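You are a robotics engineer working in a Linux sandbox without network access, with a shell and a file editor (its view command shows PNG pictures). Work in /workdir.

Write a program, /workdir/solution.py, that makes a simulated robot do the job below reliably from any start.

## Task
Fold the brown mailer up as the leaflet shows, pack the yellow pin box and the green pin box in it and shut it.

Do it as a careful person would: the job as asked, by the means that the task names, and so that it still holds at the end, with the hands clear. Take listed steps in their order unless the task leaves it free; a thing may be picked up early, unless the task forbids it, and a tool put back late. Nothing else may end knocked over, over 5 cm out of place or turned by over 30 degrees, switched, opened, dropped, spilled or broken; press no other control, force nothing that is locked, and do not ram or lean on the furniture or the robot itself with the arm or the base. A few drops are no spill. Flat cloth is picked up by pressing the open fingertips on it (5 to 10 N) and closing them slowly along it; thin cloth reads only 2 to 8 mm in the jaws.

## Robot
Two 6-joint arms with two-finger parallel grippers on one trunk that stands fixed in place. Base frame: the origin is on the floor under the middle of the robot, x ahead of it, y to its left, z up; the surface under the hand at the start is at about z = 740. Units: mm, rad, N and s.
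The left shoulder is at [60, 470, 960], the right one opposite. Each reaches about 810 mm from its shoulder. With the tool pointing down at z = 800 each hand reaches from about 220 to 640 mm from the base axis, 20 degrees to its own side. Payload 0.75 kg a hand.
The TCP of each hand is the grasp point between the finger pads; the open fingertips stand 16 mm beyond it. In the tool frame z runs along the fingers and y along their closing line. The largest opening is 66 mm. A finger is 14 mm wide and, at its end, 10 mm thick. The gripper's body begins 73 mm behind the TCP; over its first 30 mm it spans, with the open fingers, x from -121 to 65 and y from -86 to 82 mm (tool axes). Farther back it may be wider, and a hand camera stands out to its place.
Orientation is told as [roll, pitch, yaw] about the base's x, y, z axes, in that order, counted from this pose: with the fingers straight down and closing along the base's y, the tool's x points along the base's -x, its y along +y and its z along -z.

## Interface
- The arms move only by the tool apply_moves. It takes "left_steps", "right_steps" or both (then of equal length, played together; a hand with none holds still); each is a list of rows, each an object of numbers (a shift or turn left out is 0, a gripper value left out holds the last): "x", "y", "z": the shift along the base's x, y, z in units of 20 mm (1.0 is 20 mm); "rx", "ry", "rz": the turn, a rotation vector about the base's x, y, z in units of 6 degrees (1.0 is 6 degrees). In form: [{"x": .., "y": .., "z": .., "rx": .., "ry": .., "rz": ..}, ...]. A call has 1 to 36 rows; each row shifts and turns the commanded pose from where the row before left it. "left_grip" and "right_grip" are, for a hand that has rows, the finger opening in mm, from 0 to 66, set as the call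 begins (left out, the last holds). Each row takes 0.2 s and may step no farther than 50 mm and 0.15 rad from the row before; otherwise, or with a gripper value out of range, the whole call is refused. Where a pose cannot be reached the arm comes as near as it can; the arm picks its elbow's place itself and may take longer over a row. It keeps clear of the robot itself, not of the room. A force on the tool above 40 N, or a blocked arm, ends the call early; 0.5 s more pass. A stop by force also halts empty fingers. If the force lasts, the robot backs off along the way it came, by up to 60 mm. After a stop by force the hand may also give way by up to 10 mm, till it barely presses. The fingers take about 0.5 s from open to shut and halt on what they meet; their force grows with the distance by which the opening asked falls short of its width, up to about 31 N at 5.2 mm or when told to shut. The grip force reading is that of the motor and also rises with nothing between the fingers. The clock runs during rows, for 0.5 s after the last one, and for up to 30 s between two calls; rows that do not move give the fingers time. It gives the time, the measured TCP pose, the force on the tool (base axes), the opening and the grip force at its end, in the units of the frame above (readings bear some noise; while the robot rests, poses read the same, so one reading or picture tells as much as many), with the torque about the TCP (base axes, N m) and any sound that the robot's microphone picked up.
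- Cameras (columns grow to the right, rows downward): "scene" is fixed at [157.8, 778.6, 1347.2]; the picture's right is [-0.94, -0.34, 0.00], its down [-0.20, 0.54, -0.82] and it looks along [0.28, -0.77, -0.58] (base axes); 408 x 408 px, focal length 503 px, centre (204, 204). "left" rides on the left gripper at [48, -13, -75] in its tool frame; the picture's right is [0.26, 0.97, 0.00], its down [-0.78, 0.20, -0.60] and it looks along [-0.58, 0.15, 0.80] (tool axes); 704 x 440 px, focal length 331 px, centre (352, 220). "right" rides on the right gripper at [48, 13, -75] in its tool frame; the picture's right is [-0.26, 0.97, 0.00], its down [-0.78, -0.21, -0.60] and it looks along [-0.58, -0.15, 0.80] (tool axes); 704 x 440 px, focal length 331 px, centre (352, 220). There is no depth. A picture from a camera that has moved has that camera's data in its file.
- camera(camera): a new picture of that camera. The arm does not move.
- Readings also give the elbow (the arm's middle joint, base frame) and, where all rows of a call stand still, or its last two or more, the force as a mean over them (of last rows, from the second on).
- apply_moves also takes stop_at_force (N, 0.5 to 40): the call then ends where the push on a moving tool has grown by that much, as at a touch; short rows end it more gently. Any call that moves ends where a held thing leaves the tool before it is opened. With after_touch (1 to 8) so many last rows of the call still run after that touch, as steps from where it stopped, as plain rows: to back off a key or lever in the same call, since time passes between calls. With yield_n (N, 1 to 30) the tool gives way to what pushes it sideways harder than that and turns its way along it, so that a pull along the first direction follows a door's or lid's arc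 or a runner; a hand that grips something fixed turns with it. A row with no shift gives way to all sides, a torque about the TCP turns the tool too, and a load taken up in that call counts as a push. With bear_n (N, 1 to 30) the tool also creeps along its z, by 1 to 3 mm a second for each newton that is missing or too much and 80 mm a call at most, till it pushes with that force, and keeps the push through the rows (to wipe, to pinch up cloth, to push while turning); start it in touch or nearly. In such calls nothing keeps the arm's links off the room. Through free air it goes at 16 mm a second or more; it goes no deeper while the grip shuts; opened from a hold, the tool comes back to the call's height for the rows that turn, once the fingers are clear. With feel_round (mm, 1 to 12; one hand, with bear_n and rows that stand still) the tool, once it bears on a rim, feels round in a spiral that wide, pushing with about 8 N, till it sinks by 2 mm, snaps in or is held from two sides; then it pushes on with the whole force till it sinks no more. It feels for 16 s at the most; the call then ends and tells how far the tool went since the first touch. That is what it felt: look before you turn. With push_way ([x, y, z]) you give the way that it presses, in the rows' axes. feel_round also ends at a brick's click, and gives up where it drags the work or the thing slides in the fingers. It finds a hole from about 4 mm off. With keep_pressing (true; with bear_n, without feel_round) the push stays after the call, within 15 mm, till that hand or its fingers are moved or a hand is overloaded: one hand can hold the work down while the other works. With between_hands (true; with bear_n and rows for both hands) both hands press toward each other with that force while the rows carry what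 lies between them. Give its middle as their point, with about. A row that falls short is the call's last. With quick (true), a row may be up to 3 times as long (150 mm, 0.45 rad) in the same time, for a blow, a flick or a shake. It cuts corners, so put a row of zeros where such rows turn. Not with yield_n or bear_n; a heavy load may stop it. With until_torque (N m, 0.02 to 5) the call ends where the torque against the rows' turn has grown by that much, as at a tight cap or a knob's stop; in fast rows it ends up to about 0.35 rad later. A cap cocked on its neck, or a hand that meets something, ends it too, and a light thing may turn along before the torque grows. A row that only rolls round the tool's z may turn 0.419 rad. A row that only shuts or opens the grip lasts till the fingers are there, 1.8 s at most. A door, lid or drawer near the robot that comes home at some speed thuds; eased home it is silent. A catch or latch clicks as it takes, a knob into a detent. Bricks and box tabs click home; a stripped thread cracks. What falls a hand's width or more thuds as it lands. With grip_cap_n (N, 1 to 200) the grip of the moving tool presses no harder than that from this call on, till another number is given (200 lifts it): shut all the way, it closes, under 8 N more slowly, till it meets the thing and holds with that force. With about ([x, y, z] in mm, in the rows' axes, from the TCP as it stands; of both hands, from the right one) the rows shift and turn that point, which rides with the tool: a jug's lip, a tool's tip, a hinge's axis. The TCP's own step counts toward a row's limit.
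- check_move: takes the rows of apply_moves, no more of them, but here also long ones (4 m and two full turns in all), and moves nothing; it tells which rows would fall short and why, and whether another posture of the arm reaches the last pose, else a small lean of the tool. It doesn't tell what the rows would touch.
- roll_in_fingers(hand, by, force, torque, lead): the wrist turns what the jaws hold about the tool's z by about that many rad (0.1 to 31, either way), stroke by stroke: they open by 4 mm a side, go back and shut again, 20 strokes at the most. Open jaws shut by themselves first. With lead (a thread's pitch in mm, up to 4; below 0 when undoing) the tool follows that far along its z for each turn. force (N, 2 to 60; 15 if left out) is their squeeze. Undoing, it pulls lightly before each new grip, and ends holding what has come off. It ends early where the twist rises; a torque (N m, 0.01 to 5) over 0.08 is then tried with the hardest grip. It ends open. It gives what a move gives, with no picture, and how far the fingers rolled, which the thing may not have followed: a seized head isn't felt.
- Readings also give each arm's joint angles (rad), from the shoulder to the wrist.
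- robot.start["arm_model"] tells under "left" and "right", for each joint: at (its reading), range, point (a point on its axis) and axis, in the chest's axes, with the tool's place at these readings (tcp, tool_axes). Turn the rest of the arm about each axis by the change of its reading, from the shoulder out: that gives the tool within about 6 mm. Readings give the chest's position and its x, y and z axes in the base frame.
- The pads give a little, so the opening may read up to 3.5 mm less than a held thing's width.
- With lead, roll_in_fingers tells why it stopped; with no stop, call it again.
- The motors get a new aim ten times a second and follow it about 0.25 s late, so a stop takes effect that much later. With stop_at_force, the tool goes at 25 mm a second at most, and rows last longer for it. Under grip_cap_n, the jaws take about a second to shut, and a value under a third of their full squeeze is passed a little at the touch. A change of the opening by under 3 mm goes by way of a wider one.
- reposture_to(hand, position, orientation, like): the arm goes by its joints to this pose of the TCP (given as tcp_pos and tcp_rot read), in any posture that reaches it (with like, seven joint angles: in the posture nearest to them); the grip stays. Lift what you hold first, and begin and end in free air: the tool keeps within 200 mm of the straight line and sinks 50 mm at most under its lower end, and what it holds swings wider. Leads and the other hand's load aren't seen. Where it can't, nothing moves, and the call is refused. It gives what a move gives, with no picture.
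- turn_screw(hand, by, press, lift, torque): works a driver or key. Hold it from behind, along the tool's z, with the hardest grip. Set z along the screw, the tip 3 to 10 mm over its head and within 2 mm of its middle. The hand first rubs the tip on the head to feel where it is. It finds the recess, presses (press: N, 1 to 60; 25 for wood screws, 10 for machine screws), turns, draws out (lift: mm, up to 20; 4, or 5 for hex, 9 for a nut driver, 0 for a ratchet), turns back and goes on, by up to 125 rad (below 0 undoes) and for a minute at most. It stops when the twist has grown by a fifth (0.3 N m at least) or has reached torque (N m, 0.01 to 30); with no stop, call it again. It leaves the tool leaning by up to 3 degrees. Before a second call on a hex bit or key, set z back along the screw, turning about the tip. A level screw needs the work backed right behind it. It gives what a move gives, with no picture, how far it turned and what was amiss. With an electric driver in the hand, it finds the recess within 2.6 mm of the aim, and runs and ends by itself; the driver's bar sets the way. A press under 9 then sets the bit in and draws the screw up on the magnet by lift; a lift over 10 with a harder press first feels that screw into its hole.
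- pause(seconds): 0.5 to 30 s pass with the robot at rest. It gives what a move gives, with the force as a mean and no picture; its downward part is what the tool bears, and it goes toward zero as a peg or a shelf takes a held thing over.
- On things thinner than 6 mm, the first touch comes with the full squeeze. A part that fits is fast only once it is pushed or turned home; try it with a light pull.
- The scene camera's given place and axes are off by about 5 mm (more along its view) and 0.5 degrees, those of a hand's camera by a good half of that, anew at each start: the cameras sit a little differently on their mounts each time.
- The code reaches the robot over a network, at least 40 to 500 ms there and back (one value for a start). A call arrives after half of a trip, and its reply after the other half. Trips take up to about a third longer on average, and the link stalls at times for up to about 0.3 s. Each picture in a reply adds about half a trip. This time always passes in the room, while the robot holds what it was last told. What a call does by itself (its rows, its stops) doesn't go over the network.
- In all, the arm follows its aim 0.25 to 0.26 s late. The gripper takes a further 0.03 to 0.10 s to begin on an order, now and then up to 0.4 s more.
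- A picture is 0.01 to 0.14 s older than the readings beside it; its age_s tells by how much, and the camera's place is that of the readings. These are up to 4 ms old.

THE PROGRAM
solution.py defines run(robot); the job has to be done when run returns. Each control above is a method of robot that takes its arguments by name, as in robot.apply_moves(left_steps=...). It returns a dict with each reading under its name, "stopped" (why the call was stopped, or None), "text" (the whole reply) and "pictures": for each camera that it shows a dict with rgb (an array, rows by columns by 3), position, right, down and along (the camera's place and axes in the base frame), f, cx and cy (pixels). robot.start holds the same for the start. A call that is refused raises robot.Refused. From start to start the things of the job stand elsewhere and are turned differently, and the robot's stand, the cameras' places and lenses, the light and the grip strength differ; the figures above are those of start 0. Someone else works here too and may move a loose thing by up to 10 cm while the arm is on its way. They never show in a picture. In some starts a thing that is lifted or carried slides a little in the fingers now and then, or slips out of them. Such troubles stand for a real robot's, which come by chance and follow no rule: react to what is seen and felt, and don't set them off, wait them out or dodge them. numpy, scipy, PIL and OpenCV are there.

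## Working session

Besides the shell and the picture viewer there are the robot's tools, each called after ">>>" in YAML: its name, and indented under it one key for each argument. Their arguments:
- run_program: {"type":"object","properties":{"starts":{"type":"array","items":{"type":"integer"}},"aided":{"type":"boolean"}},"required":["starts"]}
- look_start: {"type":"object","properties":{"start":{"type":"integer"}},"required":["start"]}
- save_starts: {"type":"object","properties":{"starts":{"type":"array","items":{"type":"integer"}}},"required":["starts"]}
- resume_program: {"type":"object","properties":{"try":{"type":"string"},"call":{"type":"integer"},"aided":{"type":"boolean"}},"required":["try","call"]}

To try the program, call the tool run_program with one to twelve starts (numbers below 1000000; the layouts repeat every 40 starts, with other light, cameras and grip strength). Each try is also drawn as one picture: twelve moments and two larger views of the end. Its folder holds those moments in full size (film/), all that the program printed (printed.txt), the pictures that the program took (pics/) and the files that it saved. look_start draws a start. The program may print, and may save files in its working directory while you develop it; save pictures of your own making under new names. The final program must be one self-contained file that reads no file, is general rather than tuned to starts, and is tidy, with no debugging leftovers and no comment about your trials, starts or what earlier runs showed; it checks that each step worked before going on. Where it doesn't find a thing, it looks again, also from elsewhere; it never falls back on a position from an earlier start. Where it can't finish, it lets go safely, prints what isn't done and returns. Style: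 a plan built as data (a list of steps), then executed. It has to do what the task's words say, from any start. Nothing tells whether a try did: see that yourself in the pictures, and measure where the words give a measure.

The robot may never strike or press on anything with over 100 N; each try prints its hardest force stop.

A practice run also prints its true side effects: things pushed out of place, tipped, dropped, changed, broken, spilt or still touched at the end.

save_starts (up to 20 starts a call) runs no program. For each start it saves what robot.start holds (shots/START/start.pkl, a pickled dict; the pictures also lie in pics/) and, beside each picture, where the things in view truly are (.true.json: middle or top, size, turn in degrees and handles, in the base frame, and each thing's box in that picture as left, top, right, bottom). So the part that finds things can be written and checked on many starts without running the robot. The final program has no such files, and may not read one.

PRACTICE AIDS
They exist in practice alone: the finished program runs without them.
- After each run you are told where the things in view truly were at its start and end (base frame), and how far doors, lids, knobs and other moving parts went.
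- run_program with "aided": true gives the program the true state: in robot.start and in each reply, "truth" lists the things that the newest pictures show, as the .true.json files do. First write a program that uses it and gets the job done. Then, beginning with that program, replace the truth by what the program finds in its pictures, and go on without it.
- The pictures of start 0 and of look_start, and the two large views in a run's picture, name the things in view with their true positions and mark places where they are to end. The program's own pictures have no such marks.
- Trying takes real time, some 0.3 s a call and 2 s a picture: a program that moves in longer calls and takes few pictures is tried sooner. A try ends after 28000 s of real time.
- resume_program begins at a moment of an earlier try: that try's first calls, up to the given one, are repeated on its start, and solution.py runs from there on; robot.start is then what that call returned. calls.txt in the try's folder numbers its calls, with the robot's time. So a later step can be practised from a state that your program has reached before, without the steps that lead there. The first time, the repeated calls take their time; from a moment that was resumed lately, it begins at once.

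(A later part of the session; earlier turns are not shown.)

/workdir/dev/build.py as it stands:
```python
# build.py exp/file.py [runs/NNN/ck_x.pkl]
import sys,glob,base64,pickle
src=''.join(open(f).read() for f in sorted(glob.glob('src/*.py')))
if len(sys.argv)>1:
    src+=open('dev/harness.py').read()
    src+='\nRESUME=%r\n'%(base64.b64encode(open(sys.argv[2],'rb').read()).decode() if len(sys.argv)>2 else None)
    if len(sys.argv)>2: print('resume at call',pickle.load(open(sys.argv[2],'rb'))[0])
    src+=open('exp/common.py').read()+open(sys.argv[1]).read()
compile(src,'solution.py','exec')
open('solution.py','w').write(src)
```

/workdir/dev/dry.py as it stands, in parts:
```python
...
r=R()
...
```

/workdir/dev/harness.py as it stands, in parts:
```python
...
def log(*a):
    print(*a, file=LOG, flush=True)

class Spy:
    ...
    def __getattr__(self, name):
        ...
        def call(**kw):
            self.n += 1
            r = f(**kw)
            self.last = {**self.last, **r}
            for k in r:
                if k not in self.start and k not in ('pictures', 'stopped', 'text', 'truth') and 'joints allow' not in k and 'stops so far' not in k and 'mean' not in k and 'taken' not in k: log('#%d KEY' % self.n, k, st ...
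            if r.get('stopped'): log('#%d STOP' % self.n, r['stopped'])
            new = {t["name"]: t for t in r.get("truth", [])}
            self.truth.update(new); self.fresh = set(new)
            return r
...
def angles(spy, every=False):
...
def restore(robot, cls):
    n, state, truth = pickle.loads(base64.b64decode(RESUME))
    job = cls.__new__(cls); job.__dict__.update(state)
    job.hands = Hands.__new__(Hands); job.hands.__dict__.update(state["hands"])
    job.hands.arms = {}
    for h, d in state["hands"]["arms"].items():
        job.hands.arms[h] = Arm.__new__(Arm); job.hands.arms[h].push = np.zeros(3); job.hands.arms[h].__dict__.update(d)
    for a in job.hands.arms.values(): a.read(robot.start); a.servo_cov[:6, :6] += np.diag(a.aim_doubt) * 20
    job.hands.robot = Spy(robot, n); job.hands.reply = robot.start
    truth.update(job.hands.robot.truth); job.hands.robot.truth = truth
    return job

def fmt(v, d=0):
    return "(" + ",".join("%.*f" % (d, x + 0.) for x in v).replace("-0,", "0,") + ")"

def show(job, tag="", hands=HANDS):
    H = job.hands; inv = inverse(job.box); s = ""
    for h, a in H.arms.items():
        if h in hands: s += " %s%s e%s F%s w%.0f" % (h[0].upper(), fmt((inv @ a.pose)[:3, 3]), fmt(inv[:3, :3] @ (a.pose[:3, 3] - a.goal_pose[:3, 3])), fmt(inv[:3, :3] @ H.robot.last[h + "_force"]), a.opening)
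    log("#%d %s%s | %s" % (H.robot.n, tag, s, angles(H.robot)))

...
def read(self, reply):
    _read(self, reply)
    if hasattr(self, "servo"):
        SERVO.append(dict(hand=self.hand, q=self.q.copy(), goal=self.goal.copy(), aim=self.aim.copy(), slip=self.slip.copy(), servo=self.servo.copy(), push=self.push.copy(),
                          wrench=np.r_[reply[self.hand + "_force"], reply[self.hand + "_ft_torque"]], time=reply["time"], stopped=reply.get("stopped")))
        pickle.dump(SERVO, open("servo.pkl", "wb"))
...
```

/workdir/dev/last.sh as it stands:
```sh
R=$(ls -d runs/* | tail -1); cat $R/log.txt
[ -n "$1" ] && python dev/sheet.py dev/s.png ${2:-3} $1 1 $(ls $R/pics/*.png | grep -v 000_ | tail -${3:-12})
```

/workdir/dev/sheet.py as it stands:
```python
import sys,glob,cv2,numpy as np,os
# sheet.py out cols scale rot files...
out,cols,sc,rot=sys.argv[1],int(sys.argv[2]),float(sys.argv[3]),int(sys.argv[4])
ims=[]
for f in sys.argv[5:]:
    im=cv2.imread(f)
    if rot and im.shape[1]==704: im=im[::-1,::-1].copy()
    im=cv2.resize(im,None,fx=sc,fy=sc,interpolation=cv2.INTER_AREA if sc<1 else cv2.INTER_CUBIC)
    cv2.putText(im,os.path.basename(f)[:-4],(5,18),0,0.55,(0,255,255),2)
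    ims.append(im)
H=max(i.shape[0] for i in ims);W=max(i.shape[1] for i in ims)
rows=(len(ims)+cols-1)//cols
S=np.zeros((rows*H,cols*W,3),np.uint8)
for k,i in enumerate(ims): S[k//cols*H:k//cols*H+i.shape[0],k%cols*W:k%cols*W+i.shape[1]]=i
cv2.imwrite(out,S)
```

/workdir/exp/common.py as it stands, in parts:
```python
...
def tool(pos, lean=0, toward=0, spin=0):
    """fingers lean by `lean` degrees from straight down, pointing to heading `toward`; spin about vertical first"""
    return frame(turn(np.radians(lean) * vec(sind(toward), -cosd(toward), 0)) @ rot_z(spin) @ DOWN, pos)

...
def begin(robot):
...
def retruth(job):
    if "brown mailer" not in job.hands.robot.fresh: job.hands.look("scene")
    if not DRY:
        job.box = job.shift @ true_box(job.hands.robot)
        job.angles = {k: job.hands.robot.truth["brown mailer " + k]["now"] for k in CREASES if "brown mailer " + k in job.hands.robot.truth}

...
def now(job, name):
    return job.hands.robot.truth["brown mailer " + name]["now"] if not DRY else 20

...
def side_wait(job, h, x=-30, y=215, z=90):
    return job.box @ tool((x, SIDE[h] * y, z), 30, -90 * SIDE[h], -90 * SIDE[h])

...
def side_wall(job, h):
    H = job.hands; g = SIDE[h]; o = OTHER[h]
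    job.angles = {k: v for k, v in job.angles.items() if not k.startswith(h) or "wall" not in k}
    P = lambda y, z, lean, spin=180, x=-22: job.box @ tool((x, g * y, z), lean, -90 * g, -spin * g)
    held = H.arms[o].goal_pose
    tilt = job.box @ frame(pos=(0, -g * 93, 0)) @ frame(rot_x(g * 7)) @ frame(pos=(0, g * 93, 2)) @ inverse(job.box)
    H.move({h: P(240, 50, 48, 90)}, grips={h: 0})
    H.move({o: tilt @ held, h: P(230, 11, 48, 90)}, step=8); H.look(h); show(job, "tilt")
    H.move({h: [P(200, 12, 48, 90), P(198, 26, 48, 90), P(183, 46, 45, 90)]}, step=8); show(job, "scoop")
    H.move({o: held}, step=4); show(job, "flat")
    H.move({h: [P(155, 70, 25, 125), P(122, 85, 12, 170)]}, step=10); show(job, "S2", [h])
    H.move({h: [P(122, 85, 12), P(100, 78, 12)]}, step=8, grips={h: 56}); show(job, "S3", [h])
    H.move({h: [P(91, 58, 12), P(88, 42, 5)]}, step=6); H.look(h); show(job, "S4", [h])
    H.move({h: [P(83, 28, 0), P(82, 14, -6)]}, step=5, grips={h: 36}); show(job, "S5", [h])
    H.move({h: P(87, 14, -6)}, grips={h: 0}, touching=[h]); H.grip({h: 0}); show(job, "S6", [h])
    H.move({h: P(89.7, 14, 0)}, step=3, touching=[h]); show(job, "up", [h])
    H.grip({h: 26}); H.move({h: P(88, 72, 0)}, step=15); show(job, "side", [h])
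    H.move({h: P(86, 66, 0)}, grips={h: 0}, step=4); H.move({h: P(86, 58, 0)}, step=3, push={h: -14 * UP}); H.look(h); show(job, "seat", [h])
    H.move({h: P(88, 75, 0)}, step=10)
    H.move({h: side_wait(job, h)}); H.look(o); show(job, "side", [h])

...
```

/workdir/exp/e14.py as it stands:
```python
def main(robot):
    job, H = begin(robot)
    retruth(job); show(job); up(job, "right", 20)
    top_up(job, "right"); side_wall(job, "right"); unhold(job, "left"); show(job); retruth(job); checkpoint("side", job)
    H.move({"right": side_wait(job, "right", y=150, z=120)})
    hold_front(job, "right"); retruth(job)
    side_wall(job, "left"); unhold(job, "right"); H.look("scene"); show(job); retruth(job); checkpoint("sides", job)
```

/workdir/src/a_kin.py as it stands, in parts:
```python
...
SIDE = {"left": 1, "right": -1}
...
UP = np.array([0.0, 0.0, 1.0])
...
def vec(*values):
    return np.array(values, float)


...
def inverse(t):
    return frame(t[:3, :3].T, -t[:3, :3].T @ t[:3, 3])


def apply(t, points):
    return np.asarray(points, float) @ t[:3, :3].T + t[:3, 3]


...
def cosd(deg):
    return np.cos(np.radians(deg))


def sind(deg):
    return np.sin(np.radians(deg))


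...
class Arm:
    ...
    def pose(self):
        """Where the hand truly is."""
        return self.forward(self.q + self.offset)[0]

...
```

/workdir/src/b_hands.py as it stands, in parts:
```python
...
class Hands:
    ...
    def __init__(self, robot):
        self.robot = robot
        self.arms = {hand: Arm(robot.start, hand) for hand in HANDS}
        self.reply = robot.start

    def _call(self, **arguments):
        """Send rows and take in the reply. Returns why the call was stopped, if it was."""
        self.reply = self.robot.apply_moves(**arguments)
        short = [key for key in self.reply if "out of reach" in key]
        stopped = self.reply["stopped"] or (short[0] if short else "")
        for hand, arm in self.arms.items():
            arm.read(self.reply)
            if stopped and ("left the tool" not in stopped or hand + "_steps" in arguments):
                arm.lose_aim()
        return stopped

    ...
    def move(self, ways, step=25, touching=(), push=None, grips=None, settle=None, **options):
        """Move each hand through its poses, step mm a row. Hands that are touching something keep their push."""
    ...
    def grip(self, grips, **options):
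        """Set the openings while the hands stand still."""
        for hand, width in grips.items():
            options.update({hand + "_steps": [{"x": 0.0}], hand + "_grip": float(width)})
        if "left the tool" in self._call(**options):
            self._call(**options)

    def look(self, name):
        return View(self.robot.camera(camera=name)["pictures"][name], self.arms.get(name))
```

>>> resume_program:
  try: "050_start38"
  call: 221
  aided: true

```text
start 38: the program ran to its end; ended at 458 s after 18 calls; force stops 0; side effects: none; picture: runs/052_start38/film.png
truly, at the start (base frame, mm): brown mailer middle [343.0, 13.0, 741.0], turned -92.0 degrees; yellow pin box middle [388.0, 283.0, 748.0], turned -130.0 degrees; brown mailer inside top [347.0, 12.0, 743.0], turned -92.0 degrees; green pin box middle [416.0, -288.0, 748.0], turned 139.0 degrees; brown mailer left outer wall middle [347.0, 133.0, 741.0], turned to -0.0 degrees (shut 90.0, open 0.0); brown mailer left wall top middle [348.0, 164.0, 741.0], turned to -0.0 degrees (shut 90.0, open 0.0); brown mailer left front ear middle [269.0, 127.0, 741.0], turned to -0.0 degrees (shut 90.0, open 0.0); brown mailer left inner wall middle [349.0, 194.0, 741.0], turned to -0.0 degrees (shut 90.0, open 0.0); brown mailer left back ear middle [424.0, 123.0, 741.0], turned to 0.0 degrees (shut 90.0, open 0.0); brown mailer front wall middle [265.0, 15.0, 741.0], turned to 0.0 degrees (shut 90.0, open 0.0); brown mailer back wall middle [423.0, 10.0, 741.0], turned to -0.0 degrees (shut 90.0, open 0.0); brown mailer left lid wing middle [503.0, 110.0, 741.0], turned to 0.0 degrees (shut 90.0, open 0.0); brown mailer right wall top middle [339.0, -139.0, 741.0], turned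 to -0.0 degrees (shut 90.0, open 0.0); brown mailer right outer wall middle [340.0, -108.0, 741.0], turned to -0.0 degrees (shut 90.0, open 0.0); brown mailer right inner wall middle [338.0, -169.0, 741.0], turned to -0.0 degrees (shut 90.0, open 0.0); brown mailer right back ear middle [418.0, -102.0, 741.0], turned to 0.0 degrees (shut 90.0, open 0.0)
truly, at the end (base frame, mm): brown mailer middle [444.0, 0.0, 741.0], turned -84.0 degrees; yellow pin box middle [388.0, 283.0, 748.0], turned -130.0 degrees; brown mailer inside top [448.0, 0.0, 743.0], turned -84.0 degrees; green pin box middle [416.0, -288.0, 748.0], turned 139.0 degrees; brown mailer left inner wall middle [426.0, 181.0, 743.0], turned to 0.4 degrees (shut 90.0, open 0.0); brown mailer left wall top middle [429.0, 151.0, 742.0], turned to 0.6 degrees (shut 90.0, open 0.0); brown mailer right wall top middle [453.0, -90.0, 798.0], turned to 69.9 degrees (shut 90.0, open 0.0); brown mailer left outer wall middle [432.0, 120.0, 742.0], turned to 0.9 degrees (shut 90.0, open 0.0); brown mailer right lid wing middle [511.0, -96.0, 847.0], turned to 2.9 degrees (shut 90.0, open 0.0); brown mailer left front ear middle [406.0, 87.0, 768.0], turned to 89.7 degrees (shut 90.0, open 0.0); brown mailer right outer wall middle [454.0, -93.0, 769.0], turned to 89.6 degrees (shut 90.0, open 0.0); brown mailer right front ear middle [425.0, -93.0, 768.0], turned to 89.5 degrees (shut 90.0, open 0.0); brown mailer right inner wall middle [453.0, -85.0, 772.0], turned to 106.6 degrees (shut 90.0, open 0.0); brown mailer right back ear middle [484.0, -87.0, 769.0], turned to 89.5 degrees (shut 90.0, open 0.0); brown mailer left back ear middle [467.0, 88.0, 769.0], turned to 103.0 degrees (shut 90.0, open 0.0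); brown mailer front wall middle [393.0, -5.0, 769.0], turned to 90.2 degrees (shut 90.0, open 0.0)
truly, parts that move: brown mailer left outer wall turns from 90 (shut) to 0 (open) degrees: -0 at the start, -0 to 6.1 on the way, 0.9 at the end; brown mailer left wall top turns from 90 (shut) to 0 (open) degrees: -0 at the start, -0 to 0.6 on the way, 0.6 at the end; brown mailer left front ear turns from 90 (shut) to 0 (open) degrees: -0 at the start, -0 to 89.7 on the way, 89.7 at the end; brown mailer left inner wall turns from 90 (shut) to 0 (open) degrees: -0 at the start, -0 to 0.4 on the way, 0.4 at the end; brown mailer left back ear turns from 90 (shut) to 0 (open) degrees: 0 at the start, 0 to 103.1 on the way, 103 at the end; brown mailer front wall turns from 90 (shut) to 0 (open) degrees: 0 at the start, 0 to 91.2 on the way, 90.2 at the end; brown mailer back wall turns from 90 (shut) to 0 (open) degrees: -0 at the start, -0 to 92.7 on the way, 86.3 at the end; brown mailer left lid wing turns from 90 (shut) to 0 (open) degrees: 0 at the start, -0.4 to 0 on the way, -0.4 at the end
```

```bash
cd /workdir && sh dev/last.sh 0.8 2 4
```

```text
#221  L(-52,45,38) e(1,-2,0) F(-3,3,5) w3 R(-30,-215,87) e(-1,0,-3) F(16,5,-6) w26 | F=90 B=87 L=1 lfe=90 rfe=90 lbe=103 ?rbe=100 ro=90 rt=70 ?ri=109 rw=4 M=(444,0,741)/-84/0
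#225 over R(-5,-89,69) e(0,0,1) F(-11,-7,3) w0 | F=90 B=87 L=1 lfe=90 rfe=90 lbe=103 ?rbe=90 ro=90 rt=70 ri=108 rw=4 M=(444,0,741)/-84/0
#226 seat4 R(-3,-89,62) e(2,0,1) F(-8,-4,7) w0 | F=90 B=86 L=1 lfe=90 rfe=90 lbe=103 ?rbe=90 ro=90 rt=70 ri=108 rw=3 M=(444,0,741)/-84/0
#227 seat9 R(-4,-89,61) e(1,0,0) F(-11,-7,9) w0 | F=90 B=86 L=1 lfe=90 rfe=90 lbe=103 ?rbe=90 ro=90 rt=70 ri=107 rw=3 M=(444,0,741)/-84/0
#228 seat14 R(-4,-90,59) e(1,-1,-2) F(11,9,12) w0 | F=90 B=86 L=1 lfe=90 rfe=90 lbe=103 ?rbe=90 ro=90 rt=70 ri=107 rw=3 M=(444,0,741)/-84/0
#229 seat20 R(-4,-91,59) e(1,-2,-2) F(-3,-3,8) w0 | F=90 B=86 L=1 lfe=90 rfe=90 lbe=103 ?rbe=90 ro=90 rt=70 ri=107 rw=3 M=(444,0,741)/-84/0
 angles: [0.724, 0.653, 0.0, 1.682, 0.993, 0.56, -1.51]
left_elbow: [232.8, 320.1, 1162.2]
right_tcp_pos: [445.8, -91.3, 811.4]
right_tcp_rot: [-0.047, -0.396, 1.731]
right_force: [-2.6, -3.0, 7.9]
right_ft_torque: [-0.1, -0.63, -0.15]
right_grip_width: 0.0
right_grasp_force: 16.9
right_joint angles: [0.66, 0.689, 0.0, 1.438, 0.443, 0.826, -1.337]
right_elbow: [244.6, -325.2, 1152.5]
right joints allow a turn about the tool's z of: [4.363, -1.745]
chest position: [0.1, 0.0, 959.8]
chest axes: [[1.0, 0.0, 0.0003], [0.0, 1.0, -0.0001], [-0.0003, 0.0001, 1.0]]
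stops so far: 1, the hardest at 40 N
#231 off R(-6,-88,82) e(-1,1,2) F(0,0,-9) w0 | F=90 B=86 L=1 lfe=90 rfe=90 lbe=103 ?rbe=90 ro=90 rt=70 ri=107 rw=3 M=(444,0,741)/-84/0
#235  L(-31,214,87) e(-1,-1,-3) F(12,-8,-7) w24 R(-31,-217,90) e(-1,-2,-0) F(12,5,-8) w0 | ?F=90 ?B=86 ?L=1 lfe=90 rfe=90 lbe=103 rbe=90 ro=90 rt=70 ri=107 rw=3 M=(444,0,741)/-84/0
#237 t446 | ?F=90 ?B=86 ?L=1 lfe=90 rfe=90 lbe=103 rbe=90 ro=90 rt=70 ri=107 rw=3 M=(444,0,741)/-84/0
#239 t458 | ?F=90 ?B=86 ?L=1 lfe=90 rfe=90 lbe=103 rbe=90 ro=90 rt=70 ri=107 rw=3 M=(444,0,741)/-84/0
```

View /workdir/dev/s.png

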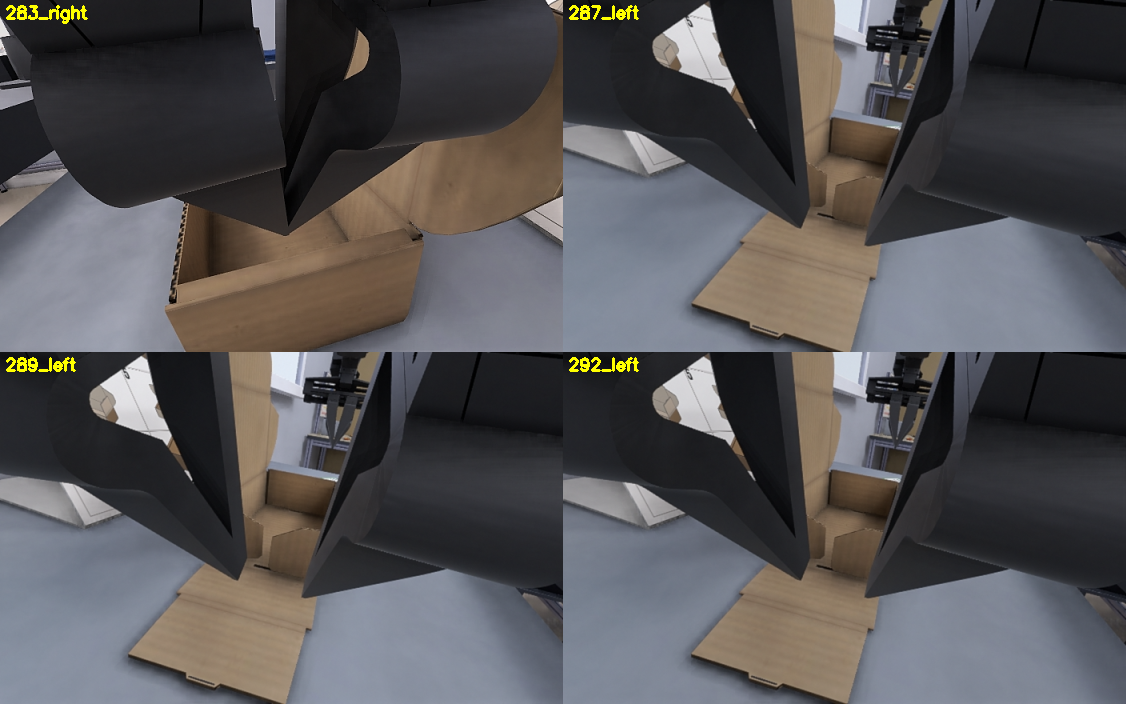

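```bash
cd /workdir && python - <<'E'
import cv2,glob,numpy as np
im=cv2.imread('runs/052_start38/pics/292_left.png')[::-1,::-1]
a=cv2.resize(im[385:435,205:305],None,fx=7,fy=7,interpolation=cv2.INTER_CUBIC)
b=cv2.resize(im[235:285,290:390],None,fx=7,fy=7,interpolation=cv2.INTER_CUBIC)
c=cv2.resize(im[135:215,365:465],None,fx=7,fy=7,interpolation=cv2.INTER_CUBIC)
c=np.clip(c*2.0,0,255).astype('u1')
S=np.zeros((700,1400,3),'u1');S[:350,:700]=a;S[350:,:700]=b;S[:560,700:]=c
cv2.imwrite('dev/s.png',S)
E
```

```text
(no output)
```

View /workdir/dev/s.png

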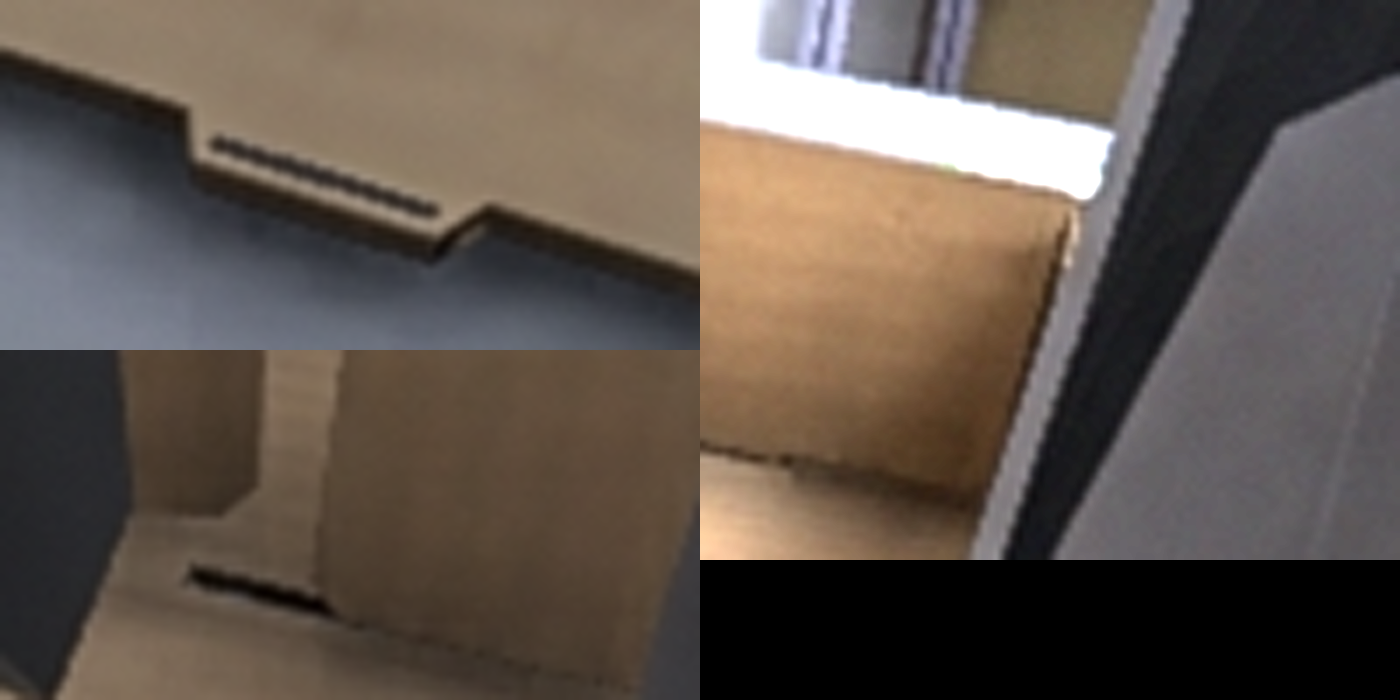

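```bash
cd /workdir && cat >> exp/common.py <<'E'

def tab(job, h, tag=""):
    T = job.hands.robot.truth; a = [T["brown mailer %s %s" % (h, n)]["now"] for n in ("outer wall", "wall top", "inner wall")]
    c = np.cumsum(a); L = vec(55, 7, 55.3); arm = job.hands.arms[h]; p = (inverse(job.box) @ arm.pose)
    log("#%d %s" % (job.hands.robot.n, tag), a, "?" * ("brown mailer %s inner wall" % h not in job.hands.robot.fresh), "tab y%.1f z%.1f" % (93.2 + L @ cosd(c), 1.5 + L @ sind(c)),
        fmt(p[:3, 3], 1), "lean%.1f" % (-SIDE[h] * np.degrees(p[1, 2])), "w%.1f f%.0f" % (arm.opening, job.hands.robot.last[h + "_grasp_force"]), "F=%.0f B=%.0f" % (now(job, "front wall"), now(job, "back wall")))
E
cat > exp/e15.py <<'E'
def main(robot):
    job, H = begin(robot)
    retruth(job); show(job); job.angles = {k: v for k, v in job.angles.items() if not k.startswith("right")}
    h = "right"; g = -1
    P = lambda y, z, lean, spin=180, x=-22: job.box @ tool((x, g * y, z), lean, -90 * g, -spin * g)
    H.move({h: [P(150, 90, 10, 150), P(89.7, 75, 0)]}, grips={h: 28}); H.move({h: P(89.7, 26, 0)}, step=8, settle=1.5); tab(job, h, "astride")
    for w, z in ((13, 23), (10, 20), (9, 17), (8, 14), (7, 11)):
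        H.grip({h: w}); tab(job, h, "w%d" % w)
        H.move({h: P(89.7, z, 0)}, step=2, push={h: -8 * UP}); tab(job, h, "down")
    H.grip({h: 0}); tab(job, h, "shut")
    for lean in (-5, -10, -15):
        H.move({h: P(89.7, 12, lean)}, step=3, touching=[h]); tab(job, h, "rock")
    H.grip({h: 26}); tab(job, h, "open")
    H.move({h: [P(89.7, 14, 0), P(89.7, 75, 0)]}, step=10); tab(job, h, "up")
    H.move({h: side_wait(job, h)}); H.look("left"); tab(job, h, "off")
E
python dev/build.py exp/e15.py runs/050_start38/ck_side.pkl && python dev/dry.py 38
```

```text
resume at call 221
dry ok, time 31
```

>>> resume_program:
  try: "050_start38"
  call: 221
  aided: true

```text
start 38: the program ran to its end; ended at 463 s after 24 calls; force stops 0; side effects: pin mailer front is still touched; picture: runs/053_start38/film.png
truly, at the start (base frame, mm): brown mailer middle [343.0, 13.0, 741.0], turned -92.0 degrees; yellow pin box middle [388.0, 283.0, 748.0], turned -130.0 degrees; brown mailer inside top [347.0, 12.0, 743.0], turned -92.0 degrees; green pin box middle [416.0, -288.0, 748.0], turned 139.0 degrees; brown mailer left outer wall middle [347.0, 133.0, 741.0], turned to -0.0 degrees (shut 90.0, open 0.0); brown mailer left wall top middle [348.0, 164.0, 741.0], turned to -0.0 degrees (shut 90.0, open 0.0); brown mailer left front ear middle [269.0, 127.0, 741.0], turned to -0.0 degrees (shut 90.0, open 0.0); brown mailer left inner wall middle [349.0, 194.0, 741.0], turned to -0.0 degrees (shut 90.0, open 0.0); brown mailer left back ear middle [424.0, 123.0, 741.0], turned to 0.0 degrees (shut 90.0, open 0.0); brown mailer front wall middle [265.0, 15.0, 741.0], turned to 0.0 degrees (shut 90.0, open 0.0); brown mailer back wall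 middle [423.0, 10.0, 741.0], turned to -0.0 degrees (shut 90.0, open 0.0); brown mailer left lid wing middle [503.0, 110.0, 741.0], turned to 0.0 degrees (shut 90.0, open 0.0); brown mailer right wall top middle [339.0, -139.0, 741.0], turned to -0.0 degrees (shut 90.0, open 0.0); brown mailer right outer wall middle [340.0, -108.0, 741.0], turned to -0.0 degrees (shut 90.0, open 0.0); brown mailer right inner wall middle [338.0, -169.0, 741.0], turned to -0.0 degrees (shut 90.0, open 0.0); brown mailer right back ear middle [418.0, -102.0, 741.0], turned to 0.0 degrees (shut 90.0, open 0.0)
truly, at the end (base frame, mm): brown mailer middle [446.0, 1.0, 742.0], turned -84.0 degrees; yellow pin box middle [388.0, 283.0, 748.0], turned -130.0 degrees; brown mailer inside top [450.0, 1.0, 744.0], turned -84.0 degrees; brown mailer left front ear middle [408.0, 87.0, 768.0], turned to 89.6 degrees (shut 90.0, open 0.0); brown mailer front wall middle [395.0, -4.0, 770.0], turned to 89.8 degrees (shut 90.0, open 0.0); brown mailer left back ear middle [469.0, 89.0, 769.0], turned to 103.0 degrees (shut 90.0, open 0.0); brown mailer left outer wall middle [434.0, 121.0, 742.0], turned to 0.9 degrees (shut 90.0, open 0.0); brown mailer back wall middle [499.0, 6.0, 770.0], turned to 86.5 degrees (shut 90.0, open 0.0); brown mailer left wall top middle [431.0, 152.0, 742.0], turned to 0.6 degrees (shut 90.0, open 0.0); brown mailer left lid wing middle [493.0, 109.0, 847.0], turned to -0.4 degrees (shut 90.0, open 0.0); brown mailer lid middle [503.0, 7.0, 847.0], turned to 1.1 degrees (shut 90.0, open 0.0); brown mailer right wall top middle [456.0, -89.0, 798.0], turned to 80.8 degrees (shut 90.0, open 0.0); brown mailer left inner wall middle [428.0, 182.0, 743.0], turned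 to 0.3 degrees (shut 90.0, open 0.0); brown mailer right inner wall middle [455.0, -85.0, 772.0], turned to 98.4 degrees (shut 90.0, open 0.0); brown mailer right lid wing middle [513.0, -94.0, 848.0], turned to 3.6 degrees (shut 90.0, open 0.0); brown mailer right outer wall middle [456.0, -92.0, 771.0], turned to 89.5 degrees (shut 90.0, open 0.0)
truly, parts that move: brown mailer left outer wall turns from 90 (shut) to 0 (open) degrees: -0 at the start, -0 to 2 on the way, 0.9 at the end; brown mailer left wall top turns from 90 (shut) to 0 (open) degrees: -0 at the start, -0 to 0.6 on the way, 0.6 at the end; brown mailer left front ear turns from 90 (shut) to 0 (open) degrees: -0 at the start, -0 to 89.7 on the way, 89.6 at the end; brown mailer left inner wall turns from 90 (shut) to 0 (open) degrees: -0 at the start, -0 to 0.4 on the way, 0.3 at the end; brown mailer left back ear turns from 90 (shut) to 0 (open) degrees: 0 at the start, 0 to 103 on the way, 103 at the end; brown mailer front wall turns from 90 (shut) to 0 (open) degrees: 0 at the start, 0 to 90.2 on the way, 89.8 at the end; brown mailer back wall turns from 90 (shut) to 0 (open) degrees: -0 at the start, -0 to 86.8 on the way, 86.5 at the end; brown mailer left lid wing turns from 90 (shut) to 0 (open) degrees: 0 at the start, -0.4 to 0 on the way, -0.4 at the end
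```

```bash
cd /workdir && sh dev/last.sh
```

```text
#221  L(-52,45,38) e(0,-2,0) F(-2,2,5) w2 R(-30,-215,87) e(-1,1,-3) F(17,5,-5) w26 | F=90 B=87 L=1 lfe=90 ?rfe=90 lbe=103 ?rbe=100 ro=90 rt=70 ri=108 rw=4 M=(444,0,741)/-84/0
#223 astride [89.7, 69.9, 107.5]  tab y84.1 z3.7 (-21.8,-89.9,25.5) lean-0.1 w27.7 f0 F=90 B=87
#224 w13 [89.7, 70.4, 106.1]  tab y83.2 z3.7 (-22.2,-89.8,23.6) lean-0.0 w12.9 f1 F=90 B=87
#225 down [89.6, 70.3, 106.2]  tab y83.2 z3.7 (-22.0,-89.1,23.5) lean-0.2 w12.9 f0 F=90 B=87
#226 KEY stopped in row 1 (right hand) the held thing left the tool; the commanded pose is now the measured one
#226 STOP stopped in row 1 (right hand): the held thing left the tool; the commanded pose is now the measured one
#227 w10 [90.3, 69.7, 110.3]  tab y86.6 z3.6 (-21.1,-90.3,23.4) lean-0.3 w9.1 f4 F=90 B=87
#228 down [89.9, 74.8, 105.4]  tab y86.6 z3.0 (-20.7,-89.9,22.5) lean0.4 w9.4 f3 F=90 B=87
#229 KEY stopped in row 1 (right hand) the held thing left the tool; the commanded pose is now the measured one
#229 STOP stopped in row 1 (right hand): the held thing left the tool; the commanded pose is now the measured one
#230 KEY stopped in row 1 (right hand) the held thing left the tool; the commanded pose is now the measured one
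#230 STOP stopped in row 1 (right hand): the held thing left the tool; the commanded pose is now the measured one
#230 w9 [89.6, 78.0, 101.4]  tab y85.8 z2.7 (-20.2,-89.8,22.0) lean0.3 w10.2 f0 F=90 B=87
#231 KEY stopped in row 2 (right hand) the held thing left the tool; the commanded pose is now the measured one
#231 STOP stopped in row 2 (right hand): the held thing left the tool; the commanded pose is now the measured one
#232 KEY stopped in row 2 (right hand) the held thing left the tool; the commanded pose is now the measured one
#232 STOP stopped in row 2 (right hand): the held thing left the tool; the commanded pose is now the measured one
#233 down [89.9, 79.7, 100.6]  tab y86.6 z2.5 (-20.5,-90.4,22.3) lean0.0 w9.5 f3 F=90 B=87
#234 w8 [90.1, 79.5, 100.8]  tab y86.6 z2.5 (-20.5,-90.3,22.3) lean-0.0 w9.4 f6 F=90 B=87
#235 KEY heard click
#235 down [90.3, 79.8, 100.6]  tab y86.7 z2.4 (-19.9,-89.7,21.3) lean0.1 w9.4 f6 F=90 B=87
#236 w7 [90.3, 79.8, 100.6]  tab y86.7 z2.4 (-19.9,-89.7,21.2) lean0.1 w9.3 f10 F=90 B=87
#237 down [90.2, 79.8, 100.6]  tab y86.7 z2.4 (-19.8,-89.6,21.2) lean0.1 w9.3 f10 F=90 B=87
#238 shut [90.3, 79.8, 100.6]  tab y86.7 z2.4 (-19.7,-89.4,21.2) lean0.2 w8.9 f21 F=90 B=87
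#239 rock [90.5, 80.1, 100.3]  tab y86.7 z2.3 (-16.4,-89.8,24.5) lean-4.2 w10.2 f21 F=90 B=87
#240 rock [90.5, 80.7, 99.7]  tab y86.7 z2.3 (-14.3,-90.5,26.1) lean-9.1 w12.6 f21 F=90 B=87
#241 rock [90.5, 81.4, 99.1]  tab y86.8 z2.2 (-13.3,-91.7,27.2) lean-14.4 w16.0 f21 F=90 B=87
#242 open [90.5, 80.8, 98.4]  tab y85.5 z2.3 (-16.7,-87.8,25.6) lean-14.6 w26.2 f2 F=90 B=86
#243 up [89.5, 80.8, 98.4]  tab y85.5 z2.4 (-15.6,-84.5,88.9) lean1.0 w25.8 f0 F=90 B=86
#245 off [89.5, 80.8, 98.4]  tab y85.5 z2.4 (-31.4,-216.5,90.3) lean28.3 w25.8 f0 F=90 B=86
```

```bash
cd /workdir && python - <<'E'
import re
s=open('src/b_hands.py').read()
s=s.replace("""        self.reply = robot.start

    def _call""","""        self.reply = robot.start
        self.clicks = 0

    def _call""")
s=s.replace("""        short = [key""","""        self.clicks += str(self.reply.get("heard", "")).count("click")
        short = [key""")
open('src/b_hands.py','w').write(s)
s=open('dev/harness.py').read()
s=s.replace("job.hands.robot = Spy(robot, n);","job.hands.clicks = getattr(job.hands, 'clicks', 0); job.hands.robot = Spy(robot, n);")
s=s.replace("and 'taken' not in k: log","and 'taken' not in k and 'stopped in' not in k: log")
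s=s.replace("log('#%d STOP' % self.n, r['stopped'])","log('#%d STOP' % self.n, r['stopped'][:70])")
open('dev/harness.py','w').write(s)
s=open('exp/common.py').read()
a=s.index("    H.move({h: P(87, 14, -6)}, grips");b=s.index("    H.move({h: side_wait(job, h)}); H.look(o)")
s=s[:a]+'''    clicks = H.clicks
    H.move({h: P(88, 16, -3)}, grips={h: 0}, touching=[h]); H.grip({h: 0}); tab(job, h, "S6")
    H.move({h: P(89.7, 16, 0)}, step=3, touching=[h]); tab(job, h, "up")
    H.grip({h: 0}, grip_cap_n=5); tab(job, h, "light")
    z = apply(inverse(job.box), H.arms[h].pose[:3, 3])[2]
    for k in range(5):
        if H.clicks > clicks: break
        H.move({h: P(89.7, z - 1.5 * k, 0)}, step=1, push={h: -(8 + 2 * k) * UP}); tab(job, h, "down")
    H.grip({h: 26}, grip_cap_n=200); H.move({h: P(88, 72, 0)}, step=15); tab(job, h, "side")
'''+s[b:]
open('exp/common.py','w').write(s)
E
python dev/build.py exp/e14.py runs/046_start38/ck_ears.pkl && python dev/dry.py 38
```

```text
resume at call 194
dry ok, time 90
```

>>> resume_program:
  try: "046_start38"
  call: 194
  aided: true

```text
start 38: the program ran to its end; ended at 480 s after 61 calls; force stops 0; side effects: none; picture: runs/054_start38/film.png
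truly, at the start (base frame, mm): brown mailer middle [343.0, 13.0, 741.0], turned -92.0 degrees; yellow pin box middle [388.0, 283.0, 748.0], turned -130.0 degrees; brown mailer inside top [347.0, 12.0, 743.0], turned -92.0 degrees; green pin box middle [416.0, -288.0, 748.0], turned 139.0 degrees; brown mailer left outer wall middle [347.0, 133.0, 741.0], turned to -0.0 degrees (shut 90.0, open 0.0); brown mailer left wall top middle [348.0, 164.0, 741.0], turned to -0.0 degrees (shut 90.0, open 0.0); brown mailer left front ear middle [269.0, 127.0, 741.0], turned to -0.0 degrees (shut 90.0, open 0.0); brown mailer left inner wall middle [349.0, 194.0, 741.0], turned to -0.0 degrees (shut 90.0, open 0.0); brown mailer left back ear middle [424.0, 123.0, 741.0], turned to 0.0 degrees (shut 90.0, open 0.0); brown mailer front wall middle [265.0, 15.0, 741.0], turned to 0.0 degrees (shut 90.0, open 0.0); brown mailer back wall middle [423.0, 10.0, 741.0], turned to -0.0 degrees (shut 90.0, open 0.0); brown mailer left lid wing middle [503.0, 110.0, 741.0], turned to 0.0 degrees (shut 90.0, open 0.0); brown mailer right wall top middle [339.0, -139.0, 741.0], turned to -0.0 degrees (shut 90.0, open 0.0); brown mailer right outer wall middle [340.0, -108.0, 741.0], turned to -0.0 degrees (shut 90.0, open 0.0); brown mailer right inner wall middle [338.0, -169.0, 741.0], turned to -0.0 degrees (shut 90.0, open 0.0); brown mailer right back ear middle [418.0, -102.0, 741.0], turned to 0.0 degrees (shut 90.0, open 0.0)
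truly, at the end (base frame, mm): brown mailer middle [447.0, 1.0, 741.0], turned -85.0 degrees; yellow pin box middle [388.0, 283.0, 748.0], turned -130.0 degrees; brown mailer inside top [451.0, 1.0, 743.0], turned -85.0 degrees; brown mailer left wall top middle [439.0, 90.0, 797.0], turned to 80.1 degrees (shut 90.0, open 0.0); brown mailer right wall top middle [455.0, -89.0, 797.0], turned to 79.3 degrees (shut 90.0, open 0.0); brown mailer right lid wing middle [510.0, -96.0, 847.0], turned to 3.5 degrees (shut 90.0, open 0.0); brown mailer left lid wing middle [493.0, 107.0, 847.0], turned to -0.4 degrees (shut 90.0, open 0.0); brown mailer left outer wall middle [439.0, 94.0, 769.0], turned to 89.6 degrees (shut 90.0, open 0.0); brown mailer left front ear middle [410.0, 88.0, 768.0], turned to 89.4 degrees (shut 90.0, open 0.0); brown mailer right outer wall middle [455.0, -93.0, 769.0], turned to 89.6 degrees (shut 90.0, open 0.0); brown mailer right front ear middle [426.0, -92.0, 768.0], turned to 89.4 degrees (shut 90.0, open 0.0); brown mailer left inner wall middle [440.0, 87.0, 771.0], turned to 99.0 degrees (shut 90.0, open 0.0); brown mailer right inner wall middle [455.0, -85.0, 771.0], turned to 99.8 degrees (shut 90.0, open 0.0); brown mailer left back ear middle [469.0, 93.0, 769.0], turned to 89.5 degrees (shut 90.0, open 0.0); brown mailer front wall middle [396.0, -4.0, 769.0], turned to 89.6 degrees (shut 90.0, open 0.0); brown mailer lid middle [502.0, 5.0, 846.0], turned to 1.0 degrees (shut 90.0, open 0.0)
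truly, parts that move: brown mailer left outer wall turns from 90 (shut) to 0 (open) degrees: -0 at the start, -0 to 90.6 on the way, 89.6 at the end; brown mailer left wall top turns from 90 (shut) to 0 (open) degrees: -0 at the start, -0 to 98.1 on the way, 80.1 at the end; brown mailer left front ear turns from 90 (shut) to 0 (open) degrees: -0 at the start, -0 to 94.8 on the way, 89.4 at the end; brown mailer left inner wall turns from 90 (shut) to 0 (open) degrees: -0 at the start, -0 to 110.7 on the way, 99 at the end; brown mailer left back ear turns from 90 (shut) to 0 (open) degrees: 0 at the start, 0 to 103.1 on the way, 89.5 at the end; brown mailer front wall turns from 90 (shut) to 0 (open) degrees: 0 at the start, 0 to 91.7 on the way, 89.6 at the end; brown mailer back wall turns from 90 (shut) to 0 (open) degrees: -0 at the start, -0 to 92.7 on the way, 87.5 at the end; brown mailer left lid wing turns from 90 (shut) to 0 (open) degrees: 0 at the start, -0.4 to 0 on the way, -0.4 at the end
```

```bash
cd /workdir && sh dev/last.sh | cut -c1-230
```

```text
#194  L(-53,45,40) e(2,-2,2) F(2,-2,-2) w2 R(-30,-216,89) e(1,0,-1) F(-2,0,-9) w44 | F=89 B=80 lfe=90 rfe=90 lbe=103 ?rbe=100 ?rw=2 M=(446,0,743)/-85/1
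#197 topup R(54,-107,114) e(4,-1,1) F(23,6,-7) w0 | F=88 B=93 L=2 lfe=90 rfe=90 lbe=103 rbe=100 rw=6 M=(446,-1,743)/-85/1
#200 topped R(19,-186,112) e(-1,4,-1) F(18,3,-7) w0 | F=88 B=87 L=2 lfe=90 ?rfe=90 lbe=103 rbe=100 rw=4 M=(446,-1,743)/-85/2
#203 tilt L(-56,51,47) e(-1,-1,2) F(10,-11,-8) w2 R(-24,-231,10) e(-2,-1,-1) F(-12,-4,9) w0 | F=88 B=86 L=1 lfe=90 rfe=90 lbe=103 ?rbe=100 lo=6 ?rw=4 M=(443,2,754)/-84/7
#204 scoop L(-55,53,48) e(0,1,3) F(8,-8,-7) w2 R(-21,-183,46) e(1,0,-0) F(-1,-3,-8) w0 | F=88 B=86 L=1 lfe=90 rfe=90 lbe=103 ?rbe=100 lo=6 ro=11 ri=5 ?rw=4 M=(444,3,755)/-84/7
#205 flat L(-55,48,39) e(0,1,1) F(-9,10,7) w2 R(-22,-183,45) e(0,0,-1) F(-1,-2,-10) w0 | F=90 B=86 L=1 lfe=90 rfe=90 lbe=103 ?rbe=100 ro=25 ri=6 rw=4 M=(444,3,742)/-84/0
#206 S2 R(-21,-125,85) e(1,-3,0) F(-13,-11,1) w0 | F=92 B=86 L=1 lfe=90 rfe=90 lbe=103 ?rbe=100 ro=71 ri=6 rw=4 M=(443,2,743)/-85/1
#207 S3 R(-20,-105,78) e(2,-5,0) F(-15,-15,1) w56 | F=90 B=86 L=1 lfe=90 rfe=90 lbe=103 ?rbe=100 ro=90 ri=13 rw=4 M=(443,2,742)/-84/0
#209 S4 R(-21,-87,48) e(1,1,6) F(-14,-15,6) w55 | F=90 B=86 L=1 lfe=90 rfe=90 lbe=103 ?rbe=100 ro=90 rt=91 ri=14 rw=4 M=(443,2,741)/-84/0
#210 S5 R(-22,-79,16) e(0,3,2) F(-18,-17,5) w36 | F=90 B=87 L=1 lfe=90 rfe=90 lbe=103 ?rbe=100 ro=90 rt=98 ri=53 rw=4 M=(443,2,741)/-84/0
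#212 S6 [90.5, 69.1, 110.9]  tab y86.6 z3.6 (-19.8,-89.2,17.5) lean-2.5 w9.5 f21 F=90 B=87
#213 up [90.1, 67.0, 112.9]  tab y86.7 z3.9 (-20.9,-88.9,17.5) lean-0.0 w8.7 f19 F=90 B=87
#214 light [90.1, 67.0, 112.9]  tab y86.7 z3.9 (-21.3,-89.1,17.5) lean0.2 w9.1 f5 F=90 B=87
#215 down [90.1, 67.0, 112.9]  tab y86.7 z3.9 (-22.7,-90.0,18.6) lean-0.3 w9.1 f6 F=90 B=87
#216 down [90.4, 75.9, 104.4]  tab y86.7 z2.9 (-23.1,-89.6,15.6) lean-0.3 w9.3 f6 F=90 B=87
#217 down [90.4, 79.2, 101.1]  tab y86.6 z2.5 (-23.0,-89.7,15.2) lean-0.3 w9.4 f5 F=90 B=87
#218 KEY heard click
#218 down [90.2, 79.8, 100.6]  tab y86.7 z2.4 (-23.0,-89.5,13.1) lean-0.1 w9.5 f7 F=90 B=87
#220 side [89.6, 79.3, 99.8]  tab y85.5 z2.6 (-20.7,-86.3,74.0) lean0.1 w26.8 f0 F=90 B=87
#222 side R(-30,-213,88) e(0,2,-2) F(16,5,-5) w27 | F=90 B=87 L=1 lfe=90 rfe=89 lbe=103 ?rbe=100 ro=90 rt=79 ?ri=100 rw=4 M=(443,0,741)/-85/0
#224  L(-29,215,87) e(1,0,-3) F(12,-7,-6) w24 R(-31,-214,88) e(-1,1,-2) F(14,4,-6) w27 | F=90 ?B=87 L=1 lfe=90 rfe=89 lbe=103 ?rbe=100 ro=90 rt=79 ri=100 rw=4 M=(443,0,741)/-85/0
== checkpoint side call 224 time 431.1
#231 hold L(-29,216,88) e(-1,2,-2) F(8,-5,-6) w24 R(-51,-48,39) e(1,0,1) F(13,9,-3) w2 | F=90 B=87 lfe=90 rfe=89 ?lbe=103 ?rbe=100 ro=90 rt=79 ri=100 rw=4 M=(444,0,742)/-85/0
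#234 tilt L(-21,229,12) e(1,-1,1) F(-9,4,6) w0 R(-53,-54,45) e(0,-1,-1) F(13,11,-11) w2 | F=90 B=87 lfe=90 rfe=89 lbe=103 ?rbe=100 ro=90 rt=79 ri=100 rw=4 M=(443,-3,753)/-85/7
#235 scoop L(-22,183,45) e(0,0,-1) F(-3,3,-9) w0 R(-52,-56,45) e(0,-3,-0) F(11,9,-9) w2 | F=90 B=87 lfe=90 rfe=89 lbe=103 ?rbe=100 lo=10 lt=6 li=5 ro=90 rt=79 ri=100 rw=4 M=(444,-4,753)/-85/7
#236 flat L(-22,183,46) e(0,0,0) F(0,1,-10) w0 R(-52,-46,39) e(1,2,1) F(-12,-10,5) w2 | F=90 B=87 lfe=90 rfe=89 lbe=103 ?rbe=100 lo=27 lt=8 li=7 ro=90 rt=79 ri=100 rw=4 M=(445,1,742)/-85/0
#237 S2 L(-22,124,86) e(0,2,1) F(-12,12,0) w0 | F=90 B=87 lfe=90 rfe=89 lbe=103 ?rbe=100 lo=75 lt=5 li=4 ro=90 rt=79 ri=100 rw=4 M=(445,1,742)/-85/0
#238 S3 L(-20,105,77) e(2,5,-1) F(-11,16,1) w56 | F=90 B=87 lfe=92 rfe=89 lbe=103 ?rbe=100 lo=91 lt=36 li=12 ro=90 rt=79 ri=100 rw=4 M=(446,1,742)/-85/0
#240 S4 L(-21,86,47) e(1,-2,5) F(-12,16,6) w56 | F=90 B=87 lfe=92 rfe=89 lbe=103 ?rbe=100 lo=90 lt=91 li=16 ro=90 rt=79 ri=100 ?rw=4 M=(446,1,741)/-85/0
#241 STOP stopped in row 7 (left hand): the held thing left the tool; the comman
#242 S5 L(-18,80,28) e(4,-2,14) F(15,-18,-7) w36 | F=90 B=88 lfe=90 rfe=89 lbe=92 ?rbe=100 lo=90 lt=96 li=47 ro=90 rt=79 ri=100 ?rw=4 M=(447,1,742)/-85/0
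#244 S6 [90.6, 82.4, 81.9]  tab y71.3 z4.0 (-17.4,86.1,28.1) lean-1.6 w17.8 f18 F=90 B=88
#245 up [90.0, 68.9, 110.7]  tab y86.3 z3.7 (-16.8,89.2,28.3) lean0.8 w8.9 f16 F=90 B=88
#246 light [89.9, 70.2, 109.2]  tab y86.0 z3.6 (-16.7,89.3,28.3) lean0.8 w9.5 f6 F=90 B=88
#247 down [89.7, 76.8, 103.5]  tab y86.7 z2.8 (-18.1,90.4,27.8) lean0.2 w9.6 f6 F=90 B=88
#248 KEY heard click
#248 down [89.7, 80.2, 100.2]  tab y86.7 z2.4 (-18.1,90.4,27.4) lean0.2 w9.6 f5 F=90 B=88
#250 side [89.6, 80.1, 99.0]  tab y85.4 z2.5 (-20.7,86.7,75.1) lean0.3 w26.5 f0 F=90 B=88
#252 side L(-30,216,88) e(0,1,-2) F(13,-6,-5) w26 | F=90 B=88 lfe=89 rfe=89 ?lbe=90 ?rbe=100 lo=90 lt=80 li=99 ro=90 rt=79 ri=100 rw=4 M=(447,1,741)/-85/0
#255  L(-30,217,88) e(0,2,-2) F(11,-5,-5) w26 R(-30,-213,97) e(0,2,7) F(16,6,-6) w24 | F=90 B=88 ?lfe=89 rfe=89 ?lbe=90 ?rbe=100 lo=90 lt=80 li=99 ro=90 rt=79 ri=100 rw=4 M=(447,1,741)/-85/0
== checkpoint sides call 255 time 479.4
```

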